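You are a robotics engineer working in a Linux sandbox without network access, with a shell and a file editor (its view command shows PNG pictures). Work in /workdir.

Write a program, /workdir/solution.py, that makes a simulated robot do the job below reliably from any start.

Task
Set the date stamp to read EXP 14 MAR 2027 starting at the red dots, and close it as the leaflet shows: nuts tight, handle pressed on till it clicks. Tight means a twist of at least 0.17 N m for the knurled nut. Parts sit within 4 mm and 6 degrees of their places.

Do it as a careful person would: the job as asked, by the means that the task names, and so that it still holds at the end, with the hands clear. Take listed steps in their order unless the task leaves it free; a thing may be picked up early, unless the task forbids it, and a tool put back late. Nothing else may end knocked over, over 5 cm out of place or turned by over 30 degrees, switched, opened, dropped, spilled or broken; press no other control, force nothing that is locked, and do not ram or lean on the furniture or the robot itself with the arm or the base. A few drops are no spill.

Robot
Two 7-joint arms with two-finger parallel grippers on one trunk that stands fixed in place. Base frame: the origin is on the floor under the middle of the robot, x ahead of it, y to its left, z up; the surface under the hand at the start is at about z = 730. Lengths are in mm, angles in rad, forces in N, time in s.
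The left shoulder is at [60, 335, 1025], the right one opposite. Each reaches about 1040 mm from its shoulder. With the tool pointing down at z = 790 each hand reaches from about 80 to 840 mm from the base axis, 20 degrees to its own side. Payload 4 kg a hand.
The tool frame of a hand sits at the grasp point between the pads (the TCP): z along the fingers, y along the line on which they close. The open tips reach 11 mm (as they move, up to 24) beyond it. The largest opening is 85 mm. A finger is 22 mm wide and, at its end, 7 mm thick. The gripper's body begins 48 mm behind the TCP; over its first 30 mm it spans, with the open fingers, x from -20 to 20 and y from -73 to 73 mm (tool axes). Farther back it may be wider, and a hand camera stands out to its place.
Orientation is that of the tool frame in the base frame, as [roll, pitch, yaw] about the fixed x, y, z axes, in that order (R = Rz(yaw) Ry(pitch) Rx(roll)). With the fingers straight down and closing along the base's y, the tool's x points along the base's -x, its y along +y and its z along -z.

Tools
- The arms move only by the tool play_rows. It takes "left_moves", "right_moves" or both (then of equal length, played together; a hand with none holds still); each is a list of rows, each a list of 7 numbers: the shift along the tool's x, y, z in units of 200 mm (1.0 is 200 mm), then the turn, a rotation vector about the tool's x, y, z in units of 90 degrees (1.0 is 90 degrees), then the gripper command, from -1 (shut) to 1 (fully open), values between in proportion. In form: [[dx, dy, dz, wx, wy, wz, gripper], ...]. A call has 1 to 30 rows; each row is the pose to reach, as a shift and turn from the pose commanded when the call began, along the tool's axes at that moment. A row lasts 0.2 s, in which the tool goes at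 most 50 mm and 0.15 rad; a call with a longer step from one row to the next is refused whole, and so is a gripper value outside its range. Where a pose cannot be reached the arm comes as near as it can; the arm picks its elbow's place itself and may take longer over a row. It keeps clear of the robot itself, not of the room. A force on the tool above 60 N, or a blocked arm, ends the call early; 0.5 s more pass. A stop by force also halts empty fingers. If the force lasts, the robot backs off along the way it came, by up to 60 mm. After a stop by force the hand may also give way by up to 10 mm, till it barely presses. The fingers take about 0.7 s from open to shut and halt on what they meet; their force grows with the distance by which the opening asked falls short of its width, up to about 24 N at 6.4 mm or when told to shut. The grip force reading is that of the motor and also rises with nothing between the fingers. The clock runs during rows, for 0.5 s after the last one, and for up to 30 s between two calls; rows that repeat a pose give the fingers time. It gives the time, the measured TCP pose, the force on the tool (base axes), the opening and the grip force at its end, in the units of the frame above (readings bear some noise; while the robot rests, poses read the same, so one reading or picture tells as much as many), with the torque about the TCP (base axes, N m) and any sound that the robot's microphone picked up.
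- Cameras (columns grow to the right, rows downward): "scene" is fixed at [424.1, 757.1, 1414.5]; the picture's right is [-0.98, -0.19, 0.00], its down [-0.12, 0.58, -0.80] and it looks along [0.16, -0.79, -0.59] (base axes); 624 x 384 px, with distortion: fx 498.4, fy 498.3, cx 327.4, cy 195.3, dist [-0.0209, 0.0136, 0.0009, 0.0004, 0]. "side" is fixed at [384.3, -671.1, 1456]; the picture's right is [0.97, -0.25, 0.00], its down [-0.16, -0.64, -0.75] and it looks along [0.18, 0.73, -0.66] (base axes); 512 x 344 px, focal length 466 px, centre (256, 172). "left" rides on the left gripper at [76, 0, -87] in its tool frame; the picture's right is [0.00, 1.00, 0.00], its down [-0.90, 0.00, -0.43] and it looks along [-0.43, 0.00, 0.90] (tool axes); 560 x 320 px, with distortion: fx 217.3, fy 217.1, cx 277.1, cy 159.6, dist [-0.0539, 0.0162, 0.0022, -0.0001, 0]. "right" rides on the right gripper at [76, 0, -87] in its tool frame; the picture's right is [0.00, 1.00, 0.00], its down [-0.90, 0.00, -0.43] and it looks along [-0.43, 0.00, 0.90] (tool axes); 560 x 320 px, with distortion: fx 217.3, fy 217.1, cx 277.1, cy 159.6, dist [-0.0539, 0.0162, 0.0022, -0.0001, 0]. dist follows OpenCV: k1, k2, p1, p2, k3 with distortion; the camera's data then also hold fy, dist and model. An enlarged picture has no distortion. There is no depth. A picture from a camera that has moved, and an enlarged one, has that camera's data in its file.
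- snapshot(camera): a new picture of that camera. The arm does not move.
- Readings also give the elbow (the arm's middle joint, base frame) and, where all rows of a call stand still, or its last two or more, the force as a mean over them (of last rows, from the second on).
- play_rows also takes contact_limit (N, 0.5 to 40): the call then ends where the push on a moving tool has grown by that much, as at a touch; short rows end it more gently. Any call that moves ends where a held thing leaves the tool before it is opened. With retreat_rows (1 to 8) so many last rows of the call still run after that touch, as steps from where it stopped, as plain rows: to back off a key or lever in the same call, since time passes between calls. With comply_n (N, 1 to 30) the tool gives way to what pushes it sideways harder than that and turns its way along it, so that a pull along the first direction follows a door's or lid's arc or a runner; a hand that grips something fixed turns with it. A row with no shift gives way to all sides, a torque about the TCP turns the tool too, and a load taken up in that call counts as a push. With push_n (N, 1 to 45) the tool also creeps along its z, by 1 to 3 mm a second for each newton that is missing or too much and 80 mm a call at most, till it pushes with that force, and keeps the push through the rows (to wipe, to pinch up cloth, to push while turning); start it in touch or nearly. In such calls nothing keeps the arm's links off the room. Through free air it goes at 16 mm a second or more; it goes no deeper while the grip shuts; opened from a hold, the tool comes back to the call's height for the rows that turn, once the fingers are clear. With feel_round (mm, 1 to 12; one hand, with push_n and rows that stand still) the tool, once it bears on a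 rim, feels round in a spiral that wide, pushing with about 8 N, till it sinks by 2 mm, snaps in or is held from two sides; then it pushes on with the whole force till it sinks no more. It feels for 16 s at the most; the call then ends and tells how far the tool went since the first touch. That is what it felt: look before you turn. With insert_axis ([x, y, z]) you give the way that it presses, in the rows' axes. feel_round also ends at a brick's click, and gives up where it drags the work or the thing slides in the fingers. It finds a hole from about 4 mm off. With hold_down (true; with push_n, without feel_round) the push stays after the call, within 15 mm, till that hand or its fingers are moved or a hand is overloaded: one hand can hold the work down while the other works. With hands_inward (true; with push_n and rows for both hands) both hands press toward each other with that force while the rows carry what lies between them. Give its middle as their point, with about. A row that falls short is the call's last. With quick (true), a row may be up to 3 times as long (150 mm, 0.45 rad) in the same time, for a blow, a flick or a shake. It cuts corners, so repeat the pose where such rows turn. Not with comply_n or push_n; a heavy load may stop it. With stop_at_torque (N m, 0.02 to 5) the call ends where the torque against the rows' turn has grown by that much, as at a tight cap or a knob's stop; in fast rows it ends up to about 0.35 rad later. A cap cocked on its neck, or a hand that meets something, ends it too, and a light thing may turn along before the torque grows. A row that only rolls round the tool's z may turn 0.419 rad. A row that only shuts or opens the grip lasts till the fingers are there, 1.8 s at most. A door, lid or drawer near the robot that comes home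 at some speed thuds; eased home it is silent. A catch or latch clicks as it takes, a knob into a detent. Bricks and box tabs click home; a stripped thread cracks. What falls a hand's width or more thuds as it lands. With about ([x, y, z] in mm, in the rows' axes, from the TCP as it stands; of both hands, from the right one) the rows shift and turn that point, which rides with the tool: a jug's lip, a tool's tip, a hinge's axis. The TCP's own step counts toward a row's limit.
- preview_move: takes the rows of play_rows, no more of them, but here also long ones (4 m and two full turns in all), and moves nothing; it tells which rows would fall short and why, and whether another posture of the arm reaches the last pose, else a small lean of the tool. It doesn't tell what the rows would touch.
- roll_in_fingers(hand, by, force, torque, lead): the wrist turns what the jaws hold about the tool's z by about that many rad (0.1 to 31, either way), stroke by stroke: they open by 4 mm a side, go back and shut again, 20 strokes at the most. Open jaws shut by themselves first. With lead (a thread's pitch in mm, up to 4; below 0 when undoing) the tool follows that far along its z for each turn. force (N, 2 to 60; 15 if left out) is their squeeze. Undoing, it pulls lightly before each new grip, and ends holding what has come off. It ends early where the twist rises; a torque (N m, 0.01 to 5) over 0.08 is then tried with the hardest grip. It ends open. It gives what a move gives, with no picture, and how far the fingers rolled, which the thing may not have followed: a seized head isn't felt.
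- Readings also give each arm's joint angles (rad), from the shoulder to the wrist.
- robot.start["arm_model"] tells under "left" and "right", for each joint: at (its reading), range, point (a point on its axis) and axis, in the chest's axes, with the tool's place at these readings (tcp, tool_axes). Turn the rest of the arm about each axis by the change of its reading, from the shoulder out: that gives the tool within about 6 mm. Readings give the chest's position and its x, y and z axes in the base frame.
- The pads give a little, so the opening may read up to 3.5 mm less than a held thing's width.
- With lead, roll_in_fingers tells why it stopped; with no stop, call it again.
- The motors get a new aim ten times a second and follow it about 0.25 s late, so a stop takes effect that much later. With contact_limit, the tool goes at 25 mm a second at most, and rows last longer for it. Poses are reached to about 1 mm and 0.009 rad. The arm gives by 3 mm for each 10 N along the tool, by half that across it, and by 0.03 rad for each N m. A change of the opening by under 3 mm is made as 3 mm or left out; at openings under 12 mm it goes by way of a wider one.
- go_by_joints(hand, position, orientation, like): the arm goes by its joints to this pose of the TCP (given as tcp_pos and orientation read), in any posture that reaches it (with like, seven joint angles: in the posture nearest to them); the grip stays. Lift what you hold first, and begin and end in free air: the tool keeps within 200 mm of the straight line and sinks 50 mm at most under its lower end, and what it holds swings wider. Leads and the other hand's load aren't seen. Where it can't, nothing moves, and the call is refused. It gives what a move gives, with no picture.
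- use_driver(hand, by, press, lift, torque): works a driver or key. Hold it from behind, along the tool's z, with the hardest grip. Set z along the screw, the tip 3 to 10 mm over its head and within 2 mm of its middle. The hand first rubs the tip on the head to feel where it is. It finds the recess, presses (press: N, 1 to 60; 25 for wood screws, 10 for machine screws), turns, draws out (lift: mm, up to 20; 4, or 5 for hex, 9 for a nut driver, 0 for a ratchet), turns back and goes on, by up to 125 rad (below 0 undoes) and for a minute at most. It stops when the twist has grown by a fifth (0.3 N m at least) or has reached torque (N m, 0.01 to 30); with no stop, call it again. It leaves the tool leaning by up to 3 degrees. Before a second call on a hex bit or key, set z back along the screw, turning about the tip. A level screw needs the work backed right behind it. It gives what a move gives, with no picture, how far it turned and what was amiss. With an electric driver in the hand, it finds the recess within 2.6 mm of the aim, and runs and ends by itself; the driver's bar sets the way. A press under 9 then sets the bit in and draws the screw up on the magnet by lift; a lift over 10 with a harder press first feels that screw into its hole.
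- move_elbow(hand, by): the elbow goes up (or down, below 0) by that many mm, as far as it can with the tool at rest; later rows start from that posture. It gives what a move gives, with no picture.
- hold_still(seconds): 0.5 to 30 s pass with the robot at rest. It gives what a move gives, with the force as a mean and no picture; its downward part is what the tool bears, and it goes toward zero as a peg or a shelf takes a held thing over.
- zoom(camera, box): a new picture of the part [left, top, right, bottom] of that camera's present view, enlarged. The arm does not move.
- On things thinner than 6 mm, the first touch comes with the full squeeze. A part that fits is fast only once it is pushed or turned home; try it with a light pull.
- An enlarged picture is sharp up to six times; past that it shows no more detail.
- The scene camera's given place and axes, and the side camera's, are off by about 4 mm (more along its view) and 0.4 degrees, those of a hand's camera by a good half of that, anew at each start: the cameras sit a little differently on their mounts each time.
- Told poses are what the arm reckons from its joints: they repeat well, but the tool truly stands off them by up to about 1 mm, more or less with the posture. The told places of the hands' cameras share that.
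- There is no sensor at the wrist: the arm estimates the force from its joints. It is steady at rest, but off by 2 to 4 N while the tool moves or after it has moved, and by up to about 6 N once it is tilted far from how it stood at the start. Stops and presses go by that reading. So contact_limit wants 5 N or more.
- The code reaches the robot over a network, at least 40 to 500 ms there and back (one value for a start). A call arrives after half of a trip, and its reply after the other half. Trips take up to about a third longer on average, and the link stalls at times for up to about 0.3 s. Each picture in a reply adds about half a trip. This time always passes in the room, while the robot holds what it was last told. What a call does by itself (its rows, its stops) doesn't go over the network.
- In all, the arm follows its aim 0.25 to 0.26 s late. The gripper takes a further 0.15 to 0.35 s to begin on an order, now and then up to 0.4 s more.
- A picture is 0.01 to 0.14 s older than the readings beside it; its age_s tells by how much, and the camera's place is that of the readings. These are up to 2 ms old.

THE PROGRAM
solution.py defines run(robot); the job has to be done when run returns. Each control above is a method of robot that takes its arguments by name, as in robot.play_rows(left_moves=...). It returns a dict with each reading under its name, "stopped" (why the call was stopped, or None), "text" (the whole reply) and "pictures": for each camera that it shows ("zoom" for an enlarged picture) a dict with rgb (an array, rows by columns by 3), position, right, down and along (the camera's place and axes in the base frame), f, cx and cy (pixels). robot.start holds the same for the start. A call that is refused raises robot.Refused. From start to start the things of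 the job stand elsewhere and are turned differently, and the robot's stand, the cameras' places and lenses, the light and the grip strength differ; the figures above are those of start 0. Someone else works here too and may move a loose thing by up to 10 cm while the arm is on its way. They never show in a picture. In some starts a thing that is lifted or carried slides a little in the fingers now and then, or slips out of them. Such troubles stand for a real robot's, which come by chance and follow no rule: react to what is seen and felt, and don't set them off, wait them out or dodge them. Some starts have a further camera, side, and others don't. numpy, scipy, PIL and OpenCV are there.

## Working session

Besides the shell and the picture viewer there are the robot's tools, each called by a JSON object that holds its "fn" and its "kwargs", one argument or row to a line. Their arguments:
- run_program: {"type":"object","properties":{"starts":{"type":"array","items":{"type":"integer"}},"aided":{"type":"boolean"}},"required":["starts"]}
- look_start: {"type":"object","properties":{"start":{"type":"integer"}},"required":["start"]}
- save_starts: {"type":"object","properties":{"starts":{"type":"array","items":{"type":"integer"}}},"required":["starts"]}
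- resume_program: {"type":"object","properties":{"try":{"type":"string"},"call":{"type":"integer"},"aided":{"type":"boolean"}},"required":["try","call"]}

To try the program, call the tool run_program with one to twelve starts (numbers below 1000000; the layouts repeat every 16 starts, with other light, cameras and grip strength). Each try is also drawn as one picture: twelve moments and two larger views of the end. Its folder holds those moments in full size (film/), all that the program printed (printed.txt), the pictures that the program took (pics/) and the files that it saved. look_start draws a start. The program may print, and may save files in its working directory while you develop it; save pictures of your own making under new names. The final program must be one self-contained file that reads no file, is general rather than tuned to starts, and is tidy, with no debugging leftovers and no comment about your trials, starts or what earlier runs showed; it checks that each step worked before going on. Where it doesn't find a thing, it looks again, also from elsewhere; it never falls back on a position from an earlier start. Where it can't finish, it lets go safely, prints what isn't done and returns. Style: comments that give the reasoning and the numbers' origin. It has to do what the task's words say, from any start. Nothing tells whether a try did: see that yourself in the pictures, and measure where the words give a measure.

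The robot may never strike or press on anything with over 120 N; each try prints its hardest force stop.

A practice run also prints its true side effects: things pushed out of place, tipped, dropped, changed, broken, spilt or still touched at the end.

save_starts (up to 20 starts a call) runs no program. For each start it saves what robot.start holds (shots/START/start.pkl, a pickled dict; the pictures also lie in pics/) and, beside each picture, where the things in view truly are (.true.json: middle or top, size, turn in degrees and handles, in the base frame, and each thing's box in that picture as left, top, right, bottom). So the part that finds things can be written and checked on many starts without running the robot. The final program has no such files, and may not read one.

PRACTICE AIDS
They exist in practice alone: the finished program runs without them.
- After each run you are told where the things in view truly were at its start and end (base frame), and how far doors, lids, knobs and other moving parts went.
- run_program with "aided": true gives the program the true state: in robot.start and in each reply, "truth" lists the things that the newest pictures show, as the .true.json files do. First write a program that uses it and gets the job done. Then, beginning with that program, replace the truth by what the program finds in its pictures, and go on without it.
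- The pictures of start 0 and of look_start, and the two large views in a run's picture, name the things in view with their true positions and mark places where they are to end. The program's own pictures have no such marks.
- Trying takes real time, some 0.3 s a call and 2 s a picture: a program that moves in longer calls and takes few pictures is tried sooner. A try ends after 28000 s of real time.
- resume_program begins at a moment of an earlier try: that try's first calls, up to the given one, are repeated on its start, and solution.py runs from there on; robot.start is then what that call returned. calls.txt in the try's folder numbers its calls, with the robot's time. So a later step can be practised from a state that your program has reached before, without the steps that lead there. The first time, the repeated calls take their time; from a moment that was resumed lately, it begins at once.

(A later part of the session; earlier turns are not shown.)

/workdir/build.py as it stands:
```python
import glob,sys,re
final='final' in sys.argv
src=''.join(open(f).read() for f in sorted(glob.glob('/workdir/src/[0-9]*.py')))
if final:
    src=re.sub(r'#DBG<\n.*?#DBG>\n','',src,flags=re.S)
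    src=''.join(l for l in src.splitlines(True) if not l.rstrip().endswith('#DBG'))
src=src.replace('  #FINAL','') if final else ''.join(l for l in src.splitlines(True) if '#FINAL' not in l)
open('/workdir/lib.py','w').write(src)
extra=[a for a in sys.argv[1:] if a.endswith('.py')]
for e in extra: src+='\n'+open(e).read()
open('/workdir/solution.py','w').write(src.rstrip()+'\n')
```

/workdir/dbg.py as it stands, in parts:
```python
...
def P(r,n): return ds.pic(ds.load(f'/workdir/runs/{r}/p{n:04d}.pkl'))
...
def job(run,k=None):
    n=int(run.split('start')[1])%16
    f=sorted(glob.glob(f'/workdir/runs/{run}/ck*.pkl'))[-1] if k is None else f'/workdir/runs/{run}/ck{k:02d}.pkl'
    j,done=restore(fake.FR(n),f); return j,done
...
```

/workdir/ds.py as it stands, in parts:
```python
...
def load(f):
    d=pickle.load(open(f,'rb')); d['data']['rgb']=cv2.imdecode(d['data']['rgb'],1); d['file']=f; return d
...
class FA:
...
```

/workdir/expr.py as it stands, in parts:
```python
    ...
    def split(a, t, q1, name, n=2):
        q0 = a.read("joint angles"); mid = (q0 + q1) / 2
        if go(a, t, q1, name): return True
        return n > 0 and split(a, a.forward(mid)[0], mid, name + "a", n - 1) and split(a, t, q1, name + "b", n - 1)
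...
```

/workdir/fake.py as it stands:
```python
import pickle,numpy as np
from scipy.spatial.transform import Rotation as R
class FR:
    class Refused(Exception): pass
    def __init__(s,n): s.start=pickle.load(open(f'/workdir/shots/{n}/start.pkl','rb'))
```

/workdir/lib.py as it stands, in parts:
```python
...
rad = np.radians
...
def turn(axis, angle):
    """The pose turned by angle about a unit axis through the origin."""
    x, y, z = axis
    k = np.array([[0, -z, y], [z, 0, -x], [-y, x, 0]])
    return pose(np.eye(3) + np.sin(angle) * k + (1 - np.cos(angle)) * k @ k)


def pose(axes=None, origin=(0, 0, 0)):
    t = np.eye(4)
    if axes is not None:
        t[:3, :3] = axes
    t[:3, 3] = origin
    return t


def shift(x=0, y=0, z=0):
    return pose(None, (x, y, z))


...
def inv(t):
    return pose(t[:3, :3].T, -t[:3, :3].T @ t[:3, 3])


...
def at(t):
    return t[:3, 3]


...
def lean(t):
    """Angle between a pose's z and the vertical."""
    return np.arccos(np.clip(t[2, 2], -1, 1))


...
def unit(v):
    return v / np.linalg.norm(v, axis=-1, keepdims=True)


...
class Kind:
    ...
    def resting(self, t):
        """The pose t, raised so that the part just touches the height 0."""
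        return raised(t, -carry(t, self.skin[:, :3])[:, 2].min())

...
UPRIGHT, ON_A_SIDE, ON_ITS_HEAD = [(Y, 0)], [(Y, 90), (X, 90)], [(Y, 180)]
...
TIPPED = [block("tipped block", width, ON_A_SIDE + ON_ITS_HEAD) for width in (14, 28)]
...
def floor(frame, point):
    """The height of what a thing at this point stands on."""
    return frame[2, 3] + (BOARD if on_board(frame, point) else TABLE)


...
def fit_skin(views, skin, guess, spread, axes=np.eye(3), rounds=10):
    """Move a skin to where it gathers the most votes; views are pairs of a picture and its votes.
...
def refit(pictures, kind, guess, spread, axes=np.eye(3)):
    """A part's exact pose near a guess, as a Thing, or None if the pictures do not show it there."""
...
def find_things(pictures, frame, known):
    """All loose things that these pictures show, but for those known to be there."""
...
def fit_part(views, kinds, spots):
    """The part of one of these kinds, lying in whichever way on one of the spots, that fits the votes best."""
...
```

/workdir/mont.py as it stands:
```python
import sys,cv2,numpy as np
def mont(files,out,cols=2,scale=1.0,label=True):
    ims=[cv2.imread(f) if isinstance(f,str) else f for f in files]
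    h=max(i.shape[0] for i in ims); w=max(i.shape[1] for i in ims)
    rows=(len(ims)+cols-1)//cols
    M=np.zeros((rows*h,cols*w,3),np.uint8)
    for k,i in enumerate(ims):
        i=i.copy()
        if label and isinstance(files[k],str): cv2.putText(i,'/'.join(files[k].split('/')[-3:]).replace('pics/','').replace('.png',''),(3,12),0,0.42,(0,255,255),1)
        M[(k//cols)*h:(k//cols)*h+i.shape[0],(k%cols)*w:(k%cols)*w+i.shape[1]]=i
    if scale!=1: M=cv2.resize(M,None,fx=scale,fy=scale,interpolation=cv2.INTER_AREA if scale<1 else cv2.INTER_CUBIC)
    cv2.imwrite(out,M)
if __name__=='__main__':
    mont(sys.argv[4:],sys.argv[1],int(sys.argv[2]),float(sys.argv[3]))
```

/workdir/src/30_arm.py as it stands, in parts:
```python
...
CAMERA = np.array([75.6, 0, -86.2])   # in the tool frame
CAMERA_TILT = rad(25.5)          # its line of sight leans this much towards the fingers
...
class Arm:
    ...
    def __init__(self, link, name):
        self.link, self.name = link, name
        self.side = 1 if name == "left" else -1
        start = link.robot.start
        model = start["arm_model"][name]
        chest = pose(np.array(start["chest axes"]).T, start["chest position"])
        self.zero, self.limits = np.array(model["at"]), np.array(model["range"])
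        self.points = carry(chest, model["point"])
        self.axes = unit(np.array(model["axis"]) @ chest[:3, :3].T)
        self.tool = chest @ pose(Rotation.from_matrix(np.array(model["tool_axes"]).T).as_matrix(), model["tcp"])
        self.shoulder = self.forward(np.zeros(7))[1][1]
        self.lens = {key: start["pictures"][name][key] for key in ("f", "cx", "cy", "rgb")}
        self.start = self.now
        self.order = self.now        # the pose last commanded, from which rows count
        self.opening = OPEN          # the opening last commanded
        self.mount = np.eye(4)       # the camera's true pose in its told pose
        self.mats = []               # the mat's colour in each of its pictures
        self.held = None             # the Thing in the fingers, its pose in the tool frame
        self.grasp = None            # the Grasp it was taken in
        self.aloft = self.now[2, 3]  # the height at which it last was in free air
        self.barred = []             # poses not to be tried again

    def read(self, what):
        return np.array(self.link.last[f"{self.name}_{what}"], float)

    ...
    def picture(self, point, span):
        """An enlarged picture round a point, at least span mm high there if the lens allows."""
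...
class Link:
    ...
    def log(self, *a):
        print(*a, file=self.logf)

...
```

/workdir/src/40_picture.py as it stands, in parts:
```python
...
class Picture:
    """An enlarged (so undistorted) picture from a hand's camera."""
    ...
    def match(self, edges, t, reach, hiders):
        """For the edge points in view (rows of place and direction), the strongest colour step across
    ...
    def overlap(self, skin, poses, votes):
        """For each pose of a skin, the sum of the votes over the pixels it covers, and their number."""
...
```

```bash
cd /workdir && cp solution.py solution_049.py && cp -r src src_049 && ls runs/049_start130 && ls runs/049_start130/pics | wc -l && ls runs/049_start130/pics | tail -5 && grep -n "" runs/049_start130/calls.txt | sed -n '1,3p;290,345p' | cut -c1-170
```

```text
calls.txt
film
film.png
pics
printed.txt
solution.py
714
851_zoom.png
853_zoom.json
853_zoom.png
857_zoom.json
857_zoom.png
1:1 1.5 s play_rows
2:2 3.2 s play_rows
3:3 10.5 s go_by_joints
290:290 606.3 s go_by_joints
291:291 606.4 s zoom
292:292 608.6 s go_by_joints
293:293 608.7 s zoom
294:294 611.6 s go_by_joints
295:295 611.7 s zoom
296:296 613.7 s go_by_joints
297:297 613.7 s zoom
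298:298 615.6 s go_by_joints
299:299 615.7 s zoom
300:300 618.2 s go_by_joints
301:301 618.2 s zoom
302:302 620.2 s go_by_joints
303:303 620.2 s zoom
304:304 621.7 s go_by_joints
305:305 621.8 s zoom
306:306 623.7 s go_by_joints
307:307 623.8 s zoom
308:308 626.2 s go_by_joints
309:309 626.3 s zoom
310:310 630.2 s go_by_joints
311:311 633.0 s go_by_joints
312:312 633.1 s zoom
313:313 661.9 s go_by_joints
314:314 662.0 s zoom
315:315 663.7 s go_by_joints
316:316 663.7 s zoom
317:317 670.3 s go_by_joints
318:318 674.2 s go_by_joints
319:319 674.2 s zoom
320:320 681.6 s go_by_joints
321:321 684.2 s go_by_joints
322:322 684.3 s zoom
323:323 685.8 s go_by_joints
324:324 685.9 s zoom
325:325 688.2 s go_by_joints
326:326 688.2 s zoom
327:327 693.9 s go_by_joints
328:328 693.9 s zoom
329:329 695.8 s go_by_joints
330:330 695.8 s zoom
331:331 698.0 s go_by_joints
332:332 698.1 s zoom
333:333 700.3 s go_by_joints
334:334 700.4 s zoom
335:335 703.4 s go_by_joints
336:336 703.5 s zoom
337:337 706.4 s go_by_joints
338:338 706.5 s zoom
339:339 708.6 s go_by_joints
340:340 708.7 s zoom
341:341 710.7 s go_by_joints
342:342 710.8 s zoom
343:343 713.3 s go_by_joints
344:344 713.4 s zoom
345:345 716.0 s go_by_joints
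```

View /workdir/runs/049_start130/film.png

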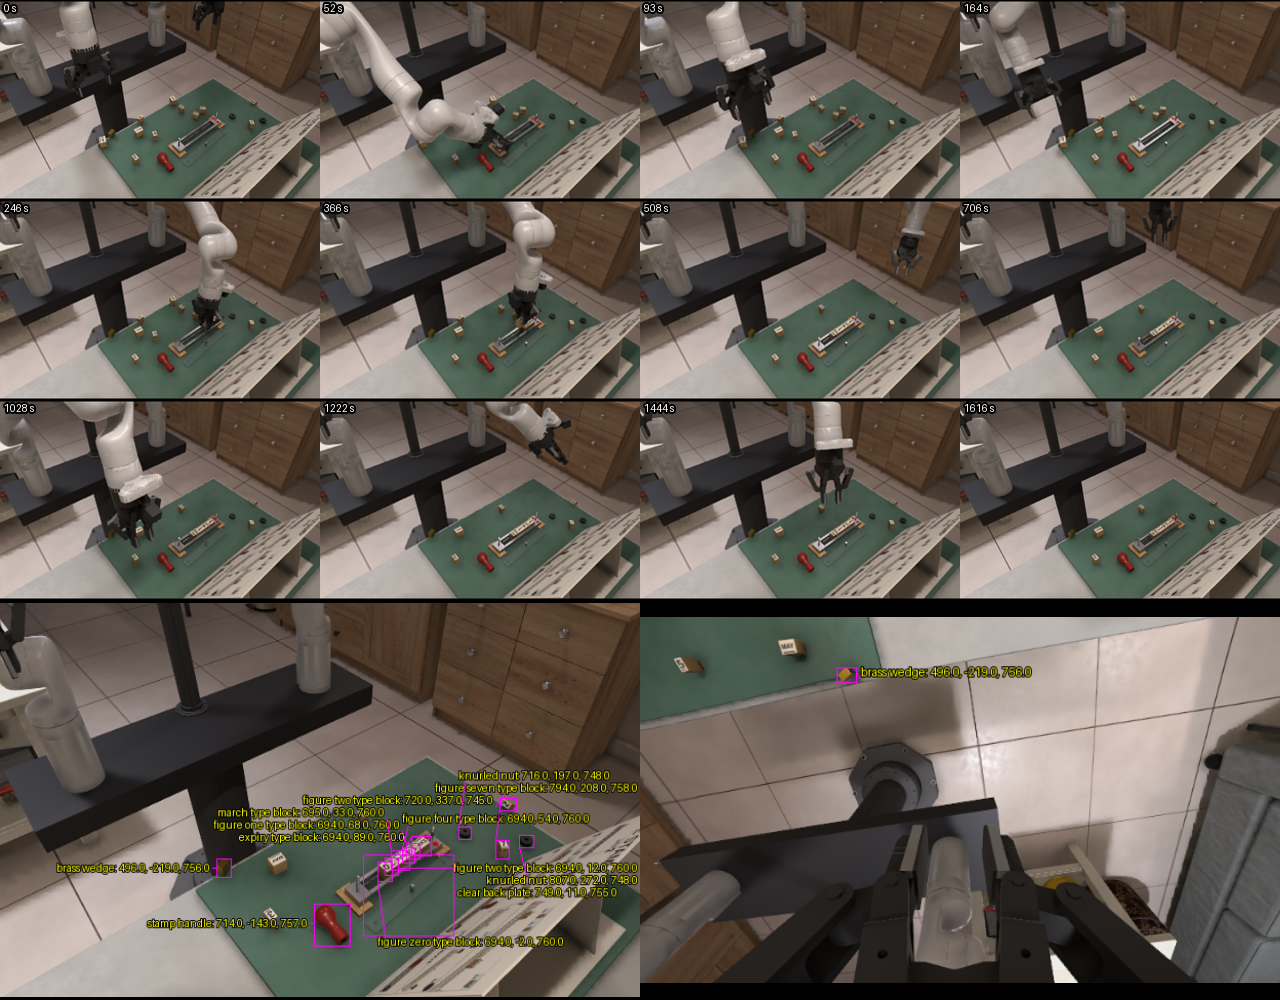

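```bash
cd /workdir && cat runs/049_start130/pics/853_zoom.json | head -c 700; echo; python3 - <<'EOF'
import json,glob,numpy as np,cv2,re
from mont import mont
out=[]
for f in sorted(glob.glob('runs/049_start130/pics/*_zoom.json'),key=lambda f:int(f.split('/')[-1].split('_')[0])):
    d=json.load(open(f)); p=np.array([720,337,755.])-d['position']; R=np.array([d['right'],d['down'],d['along']]); c=R@p
    if c[2]<50: continue
    u=np.array([d['cx'],d['cy']])+d['f']*c[:2]/c[2]
    im=cv2.imread(f[:-4]+'png')
    if (u>10).all() and u[0]<im.shape[1]-10 and u[1]<im.shape[0]-10:
        h=int(40*d['f']/c[2]); u=u.astype(int)
        cr=cv2.resize(cv2.copyMakeBorder(im,h,h,h,h,0)[u[1]:u[1]+2*h,u[0]:u[0]+2*h],(160,160),interpolation=cv2.INTER_CUBIC)
        n=f.split('/')[-1].split('_')[0]; cv2.putText(cr,f"{n} {d['f']/c[2]:.1f}",(2,14),0,0.45,(0,255,255),1); out.append(cr)
print(len(out)); mont(out[:40],'v/a.png',8,1.0)
EOF
```

```text
{"position": [617.1, 280.3, 951.0], "right": [0.4984, -0.867, -0.0016], "down": [-0.8169, -0.4689, -0.3357], "along": [0.2903, 0.1686, -0.942], "f": 714.0, "cx": 287.0, "cy": 293.7, "age_s": 0.033}
104
```

View /workdir/v/a.png

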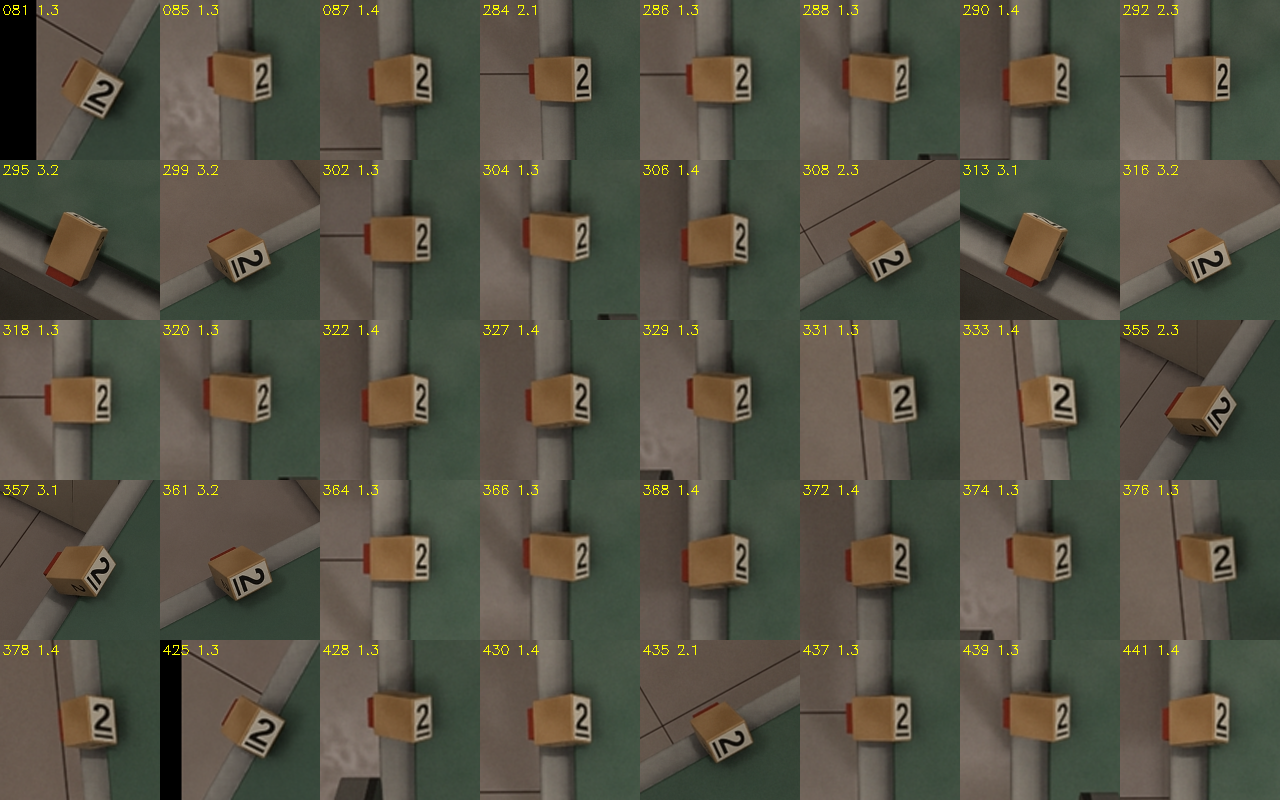

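```bash
cd /workdir && python3 build.py && for r in $(ls -d runs/*_start{2,18,34,50,66,82,98,114} 2>/dev/null | tail -5); do echo "#### $r"; awk '/== done 6/{f=1} /== done 7/{f=0} f' $r/log.txt | grep -v "^  \[" | grep -v -E "^(lift|local|seat|slid|check|held|seen)" | cut -c1-230 | head -14; done
```

```text
#### runs/033_start82
== done 6 at call 232
stock nut[716, 197, 750]/0:0.95 tipped block[720, 338, 738]/90:0.47
MISSED the 2 is not where it was
stock 7[793, 207, 760]/0:0.98 nut[807, 271, 750]/0:0.91 nut[716, 197, 750]/0:0.85 tipped block[721, 338, 738]/90:0.45
stock tipped block[721, 339, 738]/90:0.59
views (array([720.2, 336.3, 744.1]), 52, np.float64(0.83)) (array([720.3, 336.3, 744. ]), 53, np.float64(0.83)) (array([720.7, 337.5, 744.3]), 58, np.float64(0.74))
pick tipped block left [720.3 336.3 744. ] [720.7 335.4 772. ] [-90.   3.] 38.0 [-21.7   0.   17.7] 0.6
put [554.3 -15.2 759.8] [-90.  55.]
stock 5[564, 59, 760]/0:0.99 2[556, -16, 760]/0:0.99
pick 2 right [556.  -15.9 759.8] [556.1 -21.4 788.8] [91.  0.] 38.0 [ 5.5  0.  29. ] 0.58
#### runs/035_start98
== done 6 at call 302
stock nut[716, 198, 750]/0:0.95 tipped block[720, 340, 738]/90:0.43
MISSED the 2 is not where it was
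stock 7[793, 210, 760]/0:0.98 nut[807, 273, 750]/0:0.91 nut[716, 199, 750]/0:0.86 tipped block[720, 341, 738]/90:0.45
stock tipped block[721, 340, 738]/90:0.59
views (array([720. , 338.1, 743.7]), 60, np.float64(0.57)) (array([719.8, 338.5, 744. ]), 60, np.float64(0.57)) (array([720.7, 339.1, 745.4]), 60, np.float64(0.62))
MISSED the tipped block cannot be taken where it is
stock 7[793, 210, 760]/0:0.98 nut[807, 273, 750]/0:0.91 nut[716, 199, 750]/0:0.86 tipped block[717, 340, 738]/90:0.44
stock tipped block[720, 339, 738]/90:0.38
views (array([717.9, 339.8, 748.9]), 74, np.float64(0.43)) (array([718.1, 339.8, 749. ]), 74, np.float64(0.44)) (array([716.2, 340.8, 751.7]), 66, np.float64(0.43))
MISSED the tipped block cannot be taken where it is
stock 7[793, 210, 760]/0:0.98 nut[807, 273, 750]/0:0.91 nut[716, 199, 750]/0:0.87 tipped block[722, 340, 738]/90:0.44
stock 7[794, 210, 760]/0:0.97 5[565, 61, 760]/0:0.97 3[646, -214, 760]/0:0.96 MAY[555, -139, 760]/0:0.97 handle[717, -143, 759]/84:0.54 wedge[497, -220, 745]/0:0.86 nut[716, 198, 750]/0:0.85 nut[806, 273, 750]/0:0.86 nut[461, -84,
stock tipped block[720, 340, 738]/90:0.72
#### runs/037_start98
#### runs/040_start114
== done 6 at call 232
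stock nut[716, 198, 750]/0:0.95 tipped block[720, 339, 739]/90:0.42
MISSED the 2 is not where it was
stock 7[794, 208, 760]/0:0.98 nut[807, 272, 750]/0:0.92 nut[716, 197, 750]/0:0.85 tipped block[720, 339, 739]/90:0.45
stock tipped block[720, 339, 739]/90:0.56
views (array([719.9, 336.8, 745.2]), 52, np.float64(0.87)) (array([719.9, 336.7, 745.3]), 52, np.float64(0.87)) (array([722.6, 336.5, 743.4]), 57, np.float64(0.64))
pick tipped block left [719.9 336.7 745.3] [720.2 336.3 773.3] [-90.   3.] 38.0 [-21.7   0.   17.7] 0.59
put [595.6 -15.4 760.3] [-90.  55.]
stock 2[596, -15, 760]/0:0.99
pick 2 right [595.8 -15.1 760.3] [595.8 -20.6 789.3] [90.  0.] 38.0 [ 5.5  0.  29. ] 0.57
#### runs/047_start98
== done 6 at call 286
stock nut[716, 199, 750]/0:0.95 tipped block[720, 340, 738]/90:0.44
MISSED the 2 is not where it was
stock 7[793, 209, 760]/0:0.98 nut[806, 273, 750]/0:0.90 nut[716, 198, 750]/0:0.87 tipped block[720, 340, 738]/90:0.45
stock tipped block[720, 340, 738]/90:0.58
views (array([719.9, 337.8, 743.5]), 56, np.float64(0.59)) (array([721. , 338.1, 744.4]), 54, np.float64(0.79)) (array([721.6, 337.1, 743.2]), 55, np.float64(0.61))
pick tipped block left [721.  338.1 744.4] [720.2 332.7 767.3] [92. 24.] 38.0 [15.3 -0.  17.9] 0.77
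put [594.3 -14.9 759.8] [45. 30.]
stock 2[594, -15, 760]/0:0.99
pick 2 right [594.2 -15.4 759.8] [590.3 -19.3 788.8] [45.  0.] 38.0 [ 5.5  0.  29. ] 0.57
```

{"fn": "run_program", "kwargs": {
  "starts": [130,146],
  "aided": true
}}

```text
start 130: the program ran to its end; ended at 1579 s after 624 calls; force stops 0; side effects: none; picture: runs/050_start130/film.png
truly, at the start (base frame, mm): expiry type block middle [513.0, -263.0, 758.0], turned -21.0 degrees; figure one type block middle [625.0, 120.0, 758.0], turned -44.0 degrees; figure four type block middle [607.0, -106.0, 758.0], turned 66.0 degrees; march type block middle [507.0, 66.0, 758.0], turned 164.0 degrees; figure two type block middle [629.0, 78.0, 758.0], turned -68.0 degrees; figure zero type block middle [508.0, -100.0, 758.0], turned -172.0 degrees; figure two type block middle [720.0, 337.0, 745.0], turned -90.0 degrees; figure seven type block middle [794.0, 208.0, 758.0], turned 53.0 degrees; brass wedge middle [496.0, -219.0, 756.0], turned -155.0 degrees; clear back plate middle [749.0, 11.0, 755.0], turned -86.0 degrees; knurled nut middle [807.0, 272.0, 748.0], turned 15.0 degrees; knurled nut middle [716.0, 197.0, 748.0], turned -115.0 degrees; stamp handle middle [714.0, -143.0, 757.0], turned 77.0 degrees; may type block middle [555.0, -140.0, 758.0], turned -95.0 degrees; figure three type block middle [645.0, -215.0, 758.0], turned -90.0 degrees; figure five type block middle [565.0, 60.0, 758.0], turned -87.0 degrees
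truly, at the end (base frame, mm): expiry type block middle [695.0, 88.0, 760.0], turned -90.0 degrees; figure one type block middle [695.0, 67.0, 760.0], turned -90.0 degrees; figure four type block middle [695.0, 53.0, 760.0], turned -90.0 degrees; march type block middle [695.0, 32.0, 760.0], turned -90.0 degrees; figure two type block middle [694.0, 11.0, 760.0], turned -90.0 degrees; figure zero type block middle [695.0, -3.0, 760.0], turned -90.0 degrees; figure two type block middle [695.0, -17.0, 760.0], turned -90.0 degrees; figure seven type block middle [695.0, -31.0, 760.0], turned -90.0 degrees; brass wedge middle [694.0, -46.0, 763.0], turned -90.0 degrees; clear back plate middle [695.0, 24.0, 790.0], turned -91.0 degrees; knurled nut middle [695.0, -69.0, 793.0], turned -128.0 degrees; knurled nut middle [696.0, 119.0, 794.0], turned 64.0 degrees; stamp handle middle [695.0, 24.0, 822.0], turned -58.0 degrees
Setback: the EXP has moved.
Setback: the EXP has slid in the fingers.
Setback: the 2 is not where it was.
Setback: the nut left the fingers.
The stamp is set to EXP 14 MAR 2027 and closed.

start 146: the program ran to its end; ended at 1459 s after 554 calls; force stops 0; side effects: none; picture: runs/050_start146/film.png
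truly, at the start (base frame, mm): expiry type block middle [513.0, -263.0, 758.0], turned -21.0 degrees; figure one type block middle [625.0, 120.0, 758.0], turned -44.0 degrees; figure four type block middle [607.0, -106.0, 758.0], turned 66.0 degrees; march type block middle [507.0, 66.0, 758.0], turned 164.0 degrees; figure two type block middle [629.0, 78.0, 758.0], turned -68.0 degrees; figure zero type block middle [508.0, -100.0, 758.0], turned -172.0 degrees; figure two type block middle [720.0, 337.0, 745.0], turned -90.0 degrees; figure seven type block middle [794.0, 208.0, 758.0], turned 53.0 degrees; brass wedge middle [496.0, -219.0, 756.0], turned -155.0 degrees; clear back plate middle [749.0, 11.0, 755.0], turned -86.0 degrees; knurled nut middle [807.0, 272.0, 748.0], turned 15.0 degrees; knurled nut middle [716.0, 197.0, 748.0], turned -115.0 degrees; stamp handle middle [714.0, -143.0, 757.0], turned 77.0 degrees; may type block middle [555.0, -140.0, 758.0], turned -95.0 degrees; figure three type block middle [645.0, -215.0, 758.0], turned -90.0 degrees; figure five type block middle [565.0, 60.0, 758.0], turned -87.0 degrees
truly, at the end (base frame, mm): expiry type block middle [696.0, 89.0, 760.0], turned -90.0 degrees; figure one type block middle [696.0, 68.0, 760.0], turned -90.0 degrees; figure four type block middle [695.0, 54.0, 760.0], turned -90.0 degrees; march type block middle [695.0, 33.0, 760.0], turned -90.0 degrees; figure two type block middle [695.0, 12.0, 760.0], turned -90.0 degrees; figure zero type block middle [695.0, -3.0, 760.0], turned -91.0 degrees; figure two type block middle [695.0, -17.0, 760.0], turned -91.0 degrees; figure seven type block middle [695.0, -31.0, 760.0], turned -91.0 degrees; brass wedge middle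 [694.0, -46.0, 763.0], turned -91.0 degrees; clear back plate middle [696.0, 24.0, 790.0], turned -91.0 degrees; knurled nut middle [695.0, -69.0, 793.0], turned -99.0 degrees; knurled nut middle [696.0, 119.0, 794.0], turned 35.0 degrees; stamp handle middle [696.0, 24.0, 822.0], turned -125.0 degrees
Setback: the 2 is not where it was.
The stamp is set to EXP 14 MAR 2027 and closed.
```

```bash
cd /workdir && cat > t50.py <<'EOF'
from dbg import *
import json,glob,pickle,lib
def final_pics(run,ref,hand='left'):
    mount=[d['mount'] for d in map(ds.load,sorted(glob.glob(f'runs/{ref}/p0*.pkl'))[-60:]) if d['hand']==hand][-1]
    out={}
    for f in glob.glob(f'runs/{run}/pics/*_zoom.json'):
        out[int(f.split('/')[-1].split('_')[0])]=f
    arm=ds.FA(hand,mount); arm.link=type('L',(),{'log':staticmethod(lambda *a:None)})
    def get(n):
        d=json.load(open(out[n])); d['rgb']=cv2.imread(out[n][:-4]+'png')[...,::-1].copy()
        cam=pose(Rotation.from_matrix(np.array([d['right'],d['down'],d['along']]).T).as_matrix(),d['position'])
        arm.now=cam@inv(shift(*CAMERA)@turn(Y,-CAMERA_TILT)@turn(Z,np.pi/2)); arm.width=38
        p=Picture(d,arm); p.raw=d['rgb']; p.n=n; return p
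    return sorted(out),get
if __name__=='__main__':
    ns,get=final_pics('049_start130','050_start130')
    j,_=job('050_start130',6)
    T=np.array([720,337,745.])
    rows=[]
    for n in ns:
        if n<280: continue
        d=json.load(open(f'runs/049_start130/pics/{n:03d}_zoom.json')); c=np.array([d['right'],d['down'],d['along']])@(T-d['position'])
        if c[2]>50 and d['f']/c[2]>1.9: rows.append((n,round(d['f']/c[2],1),np.round(unit(T-d['position']),2).tolist()))
    for r in rows: print(r)
EOF
python3 t50.py; for r in 050_start130 050_start146; do echo "#### $r"; awk '/== done 6/{f=1} /== done 7/{f=0} f' $r/log.txt 2>/dev/null; awk '/== done 6/{f=1} /== done 7/{f=0} f' runs/$r/log.txt | grep -v "^  \[" | grep -v -E "^(lift|local|seat|slid|check|held|seen)" | cut -c1-230 | head -9; done
```

```text
(284, np.float64(2.0), [-0.01, 0.1, -0.99])
(292, np.float64(2.2), [-0.01, -0.01, -1.0])
(295, np.float64(3.1), [0.25, -0.45, -0.86])
(299, np.float64(3.1), [0.26, 0.44, -0.86])
(308, np.float64(2.2), [0.18, 0.3, -0.94])
(313, np.float64(3.0), [0.24, -0.45, -0.86])
(316, np.float64(3.1), [0.24, 0.43, -0.87])
(355, np.float64(2.2), [0.45, 0.25, -0.85])
(357, np.float64(3.0), [0.45, 0.24, -0.86])
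(361, np.float64(3.0), [0.26, 0.43, -0.87])
(435, np.float64(2.0), [0.14, 0.37, -0.92])
(507, np.float64(2.1), [0.23, -0.32, -0.92])
(577, np.float64(2.0), [-0.01, 0.1, -0.99])
(649, np.float64(2.2), [-0.01, -0.01, -1.0])
(651, np.float64(3.1), [0.25, -0.45, -0.86])
(656, np.float64(3.1), [0.25, 0.44, -0.86])
(753, np.float64(2.0), [0.16, 0.37, -0.91])
(851, np.float64(2.2), [0.19, 0.3, -0.94])
(853, np.float64(3.1), [0.43, 0.24, -0.87])
(857, np.float64(3.0), [0.24, 0.43, -0.87])
#### 050_start130
== done 6 at call 278
stock tipped block[721, 339, 738]/90:0.44
MISSED the 2 is not where it was
stock 7[794, 208, 759]/0:0.99 nut[808, 272, 749]/0:0.90 nut[717, 197, 749]/0:0.85 tipped block[721, 339, 738]/90:0.45
stock tipped block[721, 339, 738]/90:0.58
views (array([721. , 336.6, 743.9]), 52, np.float64(0.8)) (array([720.9, 336.6, 743.8]), 52, np.float64(0.8)) (array([721.1, 336.5, 743.9]), 53, np.float64(0.78))
pick tipped block left [720.9 336.6 743.8] [721.2 335.9 771.8] [-89.   3.] 38.0 [-21.7   0.   17.7] 0.59
put [595.3 -15.7 759. ] [-90.  55.]
stock 2[595, -17, 759]/0:0.99
#### 050_start146
== done 6 at call 232
stock nut[718, 198, 750]/0:0.95 tipped block[721, 340, 738]/90:0.43
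MISSED the 2 is not where it was
stock 7[795, 209, 760]/0:0.98 nut[808, 273, 750]/0:0.90 nut[718, 198, 750]/0:0.86 tipped block[722, 340, 738]/90:0.44
stock tipped block[721, 339, 745]/90:0.45
views (array([720.9, 337.5, 745. ]), 52, np.float64(0.83)) (array([721. , 337.6, 745. ]), 52, np.float64(0.84)) (array([721.6, 338.1, 745.3]), 54, np.float64(0.79))
pick tipped block left [721.  337.6 745. ] [721.2 331.3 770.3] [-89.   3.] 38.0 [-16.1   0.   20.5] 0.82
put [595.7 -15.6 759.8] [-90.  55.]
stock 2[598, -15, 760]/0:0.99
```

```bash
cd /workdir && cat > t51.py <<'EOF'
"""collect triples of pictures of tipped blocks"""
from dbg import *
from t50 import final_pics
import re,glob,pickle,os
cases=[]
ns,get=final_pics('049_start130','050_start130'); j,_=job('050_start130',6)
for tri in [(292,295,299),(308,313,316),(355,357,361),(649,651,656),(851,853,857)]:
    cases.append(('049_start130',tri,j.frame,np.array([720,337,745.])))
for lg in sorted(glob.glob('runs/0[345]*/log.txt')):
    run=lg.split('/')[1]
    if int(run[:3])<33: continue
    L=open(lg).read().split('\n'); pics=[]; stock=None
    for l in L:
        m=re.match(r'  \[(\d+)\] picture',l)
        if m: pics.append(int(m[1]))
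        if l.startswith('stock'): stock=(l,pics[-1])
        if l.startswith('views') and stock and stock[1]==pics[-3] and 'array' in l:
            p=np.array(re.findall(r'array\(\[(.*?)\]',l)[0].split(','),float)
            near=[(k,np.array(q.split(','),float)) for k,q in re.findall(r'([a-zA-Z0-9 ]+)\[(.*?)\]',stock[0][6:])]
            near=[k.strip() for k,q in near if np.linalg.norm((q-p)[:2])<15]
            if near==['tipped block'] and glob.glob(f'runs/{run}/ck*.pkl') and os.path.exists(f'runs/{run}/p{pics[-1]:04d}.pkl'):
                fr=pickle.load(open(sorted(glob.glob(f'runs/{run}/ck*.pkl'))[0],'rb'))['frame']
                cases.append((run,tuple(pics[-3:]),fr,p))
print(len(cases)); pickle.dump(cases,open('tipped_cases.pkl','wb'))
for c in cases: print(c[0],c[1],c[3].round(),end=' | ')
EOF
python3 t51.py
```

```text
23
049_start130 (292, 295, 299) [720. 337. 745.] | 049_start130 (308, 313, 316) [720. 337. 745.] | 049_start130 (355, 357, 361) [720. 337. 745.] | 049_start130 (649, 651, 656) [720. 337. 745.] | 049_start130 (851, 853, 857) [720. 337. 745.] | 033_start82 (243, 245, 249) [720. 336. 744.] | 033_start88 (144, 147, 151) [ 703. -369.  736.] | 033_start88 (191, 193, 197) [ 703. -369.  736.] | 033_start88 (214, 216, 220) [536. -66. 748.] | 035_start98 (313, 315, 319) [720. 338. 744.] | 035_start98 (327, 331, 335) [718. 340. 749.] | 035_start98 (375, 377, 381) [721. 340. 746.] | 040_start104 (147, 151, 155) [ 703. -368.  735.] | 040_start104 (200, 202, 205) [ 703. -368.  736.] | 040_start109 (134, 136, 140) [618. -21. 752.] | 040_start114 (243, 245, 249) [720. 337. 745.] | 041_start121 (137, 139, 143) [608.  32. 748.] | 047_start120 (144, 148, 152) [ 703. -368.  736.] | 047_start120 (194, 196, 199) [ 702. -369.  736.] | 047_start904 (145, 149, 153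) [ 703. -368.  736.] | 047_start98 (297, 299, 303) [720. 338. 744.] | 050_start130 (289, 291, 295) [721. 337. 744.] | 050_start146 (243, 245, 248) [721. 338. 745.] | 
```

```bash
cd /workdir && cat > t52.py <<'EOF'
from dbg import *
from t50 import final_pics
import pickle,time,sys
cases=pickle.load(open('tipped_cases.pkl','rb'))
ns,get=final_pics('049_start130','050_start130')
def pics(run,tri): return [get(n) for n in tri] if run.startswith('049') else [P(run,n) for n in tri]
def desc(k,t,m=None):
    up=t[2,:3]; return f"w{2*k.half[0]:.0f} {at(t).round().astype(int).tolist()} lean{np.degrees(lean(t)):.0f} up{np.abs(up[:2]).round(1).tolist()} z{t[:2,2].round(1).tolist()}"+(f" m{m:.2f}" if m is not None else '')
def total(ps,k,t): return sum(np.ravel(p.overlap(k.skin,t[None],p.votes)) for p in ps)[0]
def old(ps,frame,thing):
    point,size=at(thing.pose),thing.kind.half.max()
    spot=np.r_[point[:2],floor(frame,point)]
    seen=fit_part([(v,v.votes) for v in ps],TIPPED,[spot]) or thing
    sight=unit(at(seen.pose)-at(ps[0].camera))
    fits=[refit(ps,seen.kind,shift(*rise*sight/sight[2])@seen.pose,(2,2,3,.3,.3,1.5/size)) for rise in (0,12,-12)]
    return seen,max(filter(None,fits),key=lambda f:f.match,default=None)
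def first(ps,frame,p):
    f=[t for t in find_things(ps[:1],frame,[]) if np.linalg.norm((at(t.pose)-p)[:2])<20]
    return f[0] if f else None
if __name__=='__main__':
  for run,tri,frame,p in cases:
    ps=pics(run,tri); th=first(ps,frame,p)
    if th is None: print(run,tri,'none'); continue
    seen,fit=old(ps,frame,th)
    print(run[-12:],tri[0],'|',desc(seen.kind,seen.pose,seen.match),'->',fit and desc(fit.kind,fit.pose,fit.match),fit and round(total(ps,fit.kind,fit.pose)))
EOF
python3 t52.py
```

```text
049_start130 292 | w14 [721, 337, 738] lean90 up[1.0, 0.0] z[0.0, -1.0] m0.28 -> w14 [721, 336, 744] lean52 up[0.8, 0.0] z[0.0, -0.8] m0.80 14382
049_start130 308 | w14 [721, 342, 742] lean90 up[0.0, 1.0] z[-0.1, -1.0] m0.32 -> w14 [720, 336, 741] lean60 up[0.1, 0.9] z[-0.1, -0.9] m0.57 9025
049_start130 355 | w14 [719, 339, 742] lean90 up[0.0, 1.0] z[-1.0, -0.2] m0.32 -> w14 [718, 347, 729] lean66 up[0.3, 0.8] z[-0.9, -0.1] m0.63 7484
049_start130 649 | w14 [720, 341, 742] lean90 up[0.0, 1.0] z[0.0, -1.0] m0.33 -> w14 [721, 337, 742] lean60 up[0.6, 0.6] z[0.0, -0.9] m0.62 10687
049_start130 851 | w14 [720, 339, 742] lean90 up[0.0, 1.0] z[-1.0, -0.2] m0.23 -> w14 [716, 343, 737] lean64 up[0.4, 0.8] z[-0.9, -0.2] m0.58 7674
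033_start82 243 | w14 [720, 342, 742] lean90 up[0.0, 1.0] z[-0.0, -1.0] m0.36 -> w14 [720, 336, 744] lean53 up[0.8, 0.0] z[-0.0, -0.8] m0.83 14976
033_start88 144 | w14 [702, -370, 738] lean90 up[1.0, 0.0] z[0.0, -1.0] m0.55 -> w14 [703, -369, 736] lean93 up[1.0, 0.2] z[0.0, -1.0] m0.70 11717
033_start88 191 | w14 [702, -370, 738] lean90 up[1.0, 0.0] z[0.0, -1.0] m0.53 -> w14 [703, -369, 736] lean93 up[1.0, 0.1] z[0.0, -1.0] m0.70 11836
033_start88 214 | w14 [536, -66, 750] lean90 up[1.0, 0.0] z[-0.0, -1.0] m0.68 -> w14 [537, -65, 748] lean94 up[1.0, 0.1] z[0.0, -1.0] m0.78 13577
035_start98 313 | w14 [719, 343, 742] lean90 up[0.0, 1.0] z[-0.0, -1.0] m0.33 -> w14 [721, 339, 745] lean60 up[0.7, 0.5] z[0.0, -0.9] m0.62 11727
035_start98 327 | w14 [722, 339, 742] lean90 up[0.0, 1.0] z[-1.0, 0.0] m0.26 -> w14 [718, 340, 749] lean74 up[0.5, 0.8] z[-1.0, 0.1] m0.44 7806
035_start98 375 | w14 [720, 342, 742] lean90 up[0.0, 1.0] z[-0.1, -1.0] m0.36 -> w14 [721, 338, 746] lean56 up[0.8, 0.0] z[0.0, -0.8] m0.74 13865
040_start104 147 | w14 [701, -369, 738] lean90 up[1.0, 0.0] z[-0.0, -1.0] m0.63 -> w14 [703, -368, 735] lean93 up[1.0, 0.2] z[0.0, -1.0] m0.79 13543
040_start104 200 | w14 [702, -367, 738] lean90 up[1.0, 0.0] z[0.0, -1.0] m0.76 -> w14 [703, -368, 735] lean89 up[1.0, 0.2] z[0.0, -1.0] m0.85 14670
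040_start109 134 | w14 [618, -21, 754] lean90 up[0.0, 1.0] z[-1.0, 0.1] m0.58 -> w14 [619, -20, 751] lean93 up[0.0, 1.0] z[-1.0, 0.1] m0.68 9873
040_start114 243 | w14 [721, 340, 739] lean90 up[1.0, 0.0] z[0.0, -1.0] m0.30 -> w14 [720, 337, 745] lean52 up[0.8, 0.0] z[0.0, -0.8] m0.87 15867
041_start121 137 | w14 [607, 32, 750] lean90 up[1.0, 0.0] z[-0.6, -0.8] m0.80 -> w14 [608, 32, 748] lean93 up[1.0, 0.0] z[-0.5, -0.9] m0.91 16384
047_start120 144 | w14 [702, -369, 738] lean90 up[1.0, 0.0] z[0.0, -1.0] m0.71 -> w14 [703, -368, 736] lean89 up[1.0, 0.2] z[-0.0, -1.0] m0.84 14325
047_start120 194 | w14 [701, -368, 738] lean90 up[1.0, 0.0] z[0.0, -1.0] m0.74 -> w14 [702, -369, 736] lean86 up[1.0, 0.2] z[0.0, -1.0] m0.84 14554
047_start904 145 | w14 [702, -369, 738] lean90 up[1.0, 0.0] z[0.0, -1.0] m0.58 -> w14 [703, -368, 736] lean94 up[1.0, 0.2] z[0.0, -1.0] m0.76 12904
047_start98 297 | w14 [720, 344, 742] lean90 up[0.0, 1.0] z[-0.0, -1.0] m0.35 -> w14 [721, 338, 744] lean54 up[0.8, 0.0] z[-0.0, -0.8] m0.79 14325
050_start130 289 | w14 [722, 337, 738] lean90 up[1.0, 0.0] z[0.0, -1.0] m0.28 -> w14 [721, 337, 744] lean52 up[0.8, 0.0] z[0.0, -0.8] m0.80 14482
050_start146 243 | w14 [722, 340, 738] lean90 up[1.0, 0.0] z[0.0, -1.0] m0.29 -> w14 [721, 338, 745] lean52 up[0.8, 0.0] z[0.0, -0.8] m0.84 14573
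```

```bash
cd /workdir && cat > t53.py <<'EOF'
from t52 import *
LEANING=[(Y,45),(X,45)]
def tipped_block(pictures, spot, top=2):
    views = [(picture, picture.votes) for picture in pictures]
    fits = []
    for kind, (axis, angle) in product(TIPPED, ON_A_SIDE + ON_ITS_HEAD + LEANING):
        poses = np.array([shift(*spot) @ turn(Z, rad(yaw)) @ kind.resting(turn(axis, rad(angle))) for yaw in range(0, 360, 10)])
        votes = sum(picture.overlap(kind.skin, poses, votes)[0] for picture, votes in views)
        fits.append((kind, *fit_skin(views, kind.skin, poses[votes.argmax()], (5, 5, 4, 0.25, 0.25, 0.15), rounds=14)))
    fits.sort(key=lambda f:-f[2])
    return fits
for run,tri,frame,p in cases:
    ps=pics(run,tri); th=first(ps,frame,p); point=at(th.pose); t0=time.process_time()
    fits=tipped_block(ps,np.r_[point[:2],floor(frame,point)]); dt=time.process_time()-t0
    k,t,v,m=fits[0]; f=refit(ps,k,t,(2,2,3,.3,.3,.09))
    print(run[-12:],tri[0],'|',desc(k,t,m),round(v),'->',f and desc(k,f.pose,f.match),[round(x[2]/v,2) for x in fits[1:4]],round(dt,1))
EOF
python3 t53.py
```

```text
049_start130 292 | w14 [721, 336, 744] lean52 up[0.8, 0.0] z[0.0, -0.8] m0.80 14377 -> w14 [721, 336, 744] lean52 up[0.8, 0.0] z[0.0, -0.8] m0.80 [np.float64(1.0), np.float64(0.73), np.float64(0.73)] 3.0
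049_start130 308 | w14 [721, 336, 743] lean52 up[0.8, 0.0] z[0.0, -0.8] m0.79 13608 -> w14 [721, 336, 743] lean52 up[0.8, 0.0] z[0.0, -0.8] m0.79 [np.float64(0.98), np.float64(0.7), np.float64(0.66)] 3.0
049_start130 355 | w28 [710, 332, 822] lean45 up[0.1, 0.7] z[-0.5, -0.5] m0.79 28263 -> w28 [680, 319, 854] lean48 up[0.6, 0.4] z[-0.5, -0.5] m0.62 [np.float64(0.58), np.float64(0.54), np.float64(0.5)] 3.0
049_start130 649 | w14 [721, 336, 744] lean52 up[0.8, 0.0] z[0.0, -0.8] m0.80 14489 -> w14 [721, 336, 744] lean52 up[0.8, 0.0] z[0.0, -0.8] m0.80 [np.float64(1.0), np.float64(0.89), np.float64(0.73)] 3.0
049_start130 851 | w28 [722, 369, 769] lean35 up[0.6, 0.1] z[-0.3, -0.5] m0.80 17440 -> w28 [728, 347, 785] lean33 up[0.5, 0.0] z[-0.3, -0.5] m0.77 [np.float64(0.92), np.float64(0.8), np.float64(0.56)] 3.1
033_start82 243 | w14 [720, 336, 744] lean52 up[0.8, 0.0] z[0.0, -0.8] m0.83 15056 -> w14 [720, 336, 744] lean52 up[0.8, 0.0] z[0.0, -0.8] m0.83 [np.float64(1.0), np.float64(0.72), np.float64(0.7)] 3.2
033_start88 144 | w28 [689, -368, 751] lean38 up[0.5, 0.4] z[-0.6, 0.2] m0.53 13793 -> w28 [688, -368, 753] lean39 up[0.4, 0.5] z[-0.6, 0.0] m0.56 [np.float64(0.95), np.float64(0.85), np.float64(0.73)] 3.1
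033_start88 191 | w28 [689, -369, 755] lean39 up[0.4, 0.4] z[-0.6, 0.1] m0.56 15523 -> w28 [689, -369, 755] lean38 up[0.4, 0.4] z[-0.6, 0.1] m0.56 [np.float64(0.98), np.float64(0.76), np.float64(0.66)] 3.1
033_start88 214 | w14 [537, -65, 748] lean95 up[1.0, 0.0] z[0.0, -1.0] m0.78 13568 -> w14 [537, -65, 748] lean94 up[1.0, 0.1] z[0.0, -1.0] m0.78 [np.float64(0.97), np.float64(0.86), np.float64(0.82)] 3.1
035_start98 313 | w14 [721, 338, 745] lean52 up[0.8, 0.0] z[0.0, -0.8] m0.82 14965 -> w14 [721, 338, 745] lean52 up[0.8, 0.0] z[0.0, -0.8] m0.82 [np.float64(0.99), np.float64(0.88), np.float64(0.71)] 3.1
035_start98 327 | w14 [720, 338, 744] lean52 up[0.8, 0.0] z[0.0, -0.8] m0.82 14700 -> w14 [720, 338, 744] lean52 up[0.8, 0.0] z[0.0, -0.8] m0.82 [np.float64(0.95), np.float64(0.7), np.float64(0.63)] 3.0
035_start98 375 | w14 [721, 338, 745] lean52 up[0.8, 0.0] z[0.0, -0.8] m0.82 14995 -> w14 [721, 338, 745] lean52 up[0.8, 0.0] z[0.0, -0.8] m0.82 [np.float64(1.0), np.float64(0.74), np.float64(0.73)] 3.0
040_start104 147 | w28 [686, -371, 756] lean41 up[0.4, 0.5] z[-0.6, -0.1] m0.58 16781 -> w28 [687, -372, 758] lean37 up[0.4, 0.5] z[-0.6, -0.1] m0.61 [np.float64(0.99), np.float64(0.81), np.float64(0.77)] 3.0
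040_start104 200 | w28 [704, -378, 735] lean39 up[0.6, 0.3] z[-0.2, -0.6] m0.76 16463 -> w28 [702, -375, 739] lean41 up[0.6, 0.3] z[-0.2, -0.6] m0.73 [np.float64(1.0), np.float64(0.95), np.float64(0.89)] 3.1
040_start109 134 | w14 [619, -20, 751] lean94 up[0.0, 1.0] z[-1.0, 0.1] m0.68 9903 -> w14 [619, -20, 751] lean93 up[0.0, 1.0] z[-1.0, 0.1] m0.68 [np.float64(0.69), np.float64(0.68), np.float64(0.61)] 3.1
040_start114 243 | w14 [720, 337, 745] lean52 up[0.8, 0.0] z[0.0, -0.8] m0.87 15870 -> w14 [720, 337, 745] lean52 up[0.8, 0.0] z[0.0, -0.8] m0.87 [np.float64(1.0), np.float64(0.84), np.float64(0.7)] 3.1
041_start121 137 | w14 [608, 32, 748] lean93 up[1.0, 0.0] z[-0.5, -0.9] m0.91 16394 -> w14 [608, 32, 748] lean93 up[1.0, 0.0] z[-0.5, -0.9] m0.91 [np.float64(1.0), np.float64(0.91), np.float64(0.87)] 3.2
047_start120 144 | w28 [687, -371, 753] lean39 up[0.4, 0.4] z[-0.6, 0.0] m0.61 16583 -> w28 [688, -369, 755] lean39 up[0.4, 0.5] z[-0.6, 0.0] m0.65 [np.float64(0.88), np.float64(0.87), np.float64(0.76)] 3.1
047_start120 194 | w28 [685, -364, 753] lean57 up[0.7, 0.4] z[-0.8, 0.3] m0.63 16960 -> w28 [683, -361, 757] lean55 up[0.7, 0.4] z[-0.7, 0.4] m0.62 [np.float64(0.99), np.float64(0.93), np.float64(0.86)] 3.1
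047_start904 145 | w28 [688, -371, 749] lean37 up[0.4, 0.4] z[-0.6, -0.2] m0.59 14905 -> w28 [687, -371, 757] lean38 up[0.4, 0.5] z[-0.6, -0.1] m0.59 [np.float64(0.88), np.float64(0.87), np.float64(0.85)] 3.0
047_start98 297 | w14 [720, 338, 744] lean52 up[0.8, 0.0] z[0.0, -0.8] m0.83 15013 -> w14 [720, 338, 744] lean52 up[0.8, 0.0] z[0.0, -0.8] m0.83 [np.float64(0.98), np.float64(0.96), np.float64(0.75)] 3.0
050_start130 289 | w14 [721, 337, 744] lean52 up[0.8, 0.0] z[0.0, -0.8] m0.80 14486 -> w14 [721, 337, 744] lean52 up[0.8, 0.0] z[0.0, -0.8] m0.80 [np.float64(0.99), np.float64(0.74), np.float64(0.73)] 3.0
050_start146 243 | w14 [721, 338, 745] lean52 up[0.8, 0.0] z[0.0, -0.8] m0.84 14578 -> w14 [721, 338, 745] lean52 up[0.8, 0.0] z[0.0, -0.8] m0.84 [np.float64(1.0), np.float64(0.72), np.float64(0.62)] 2.9
```

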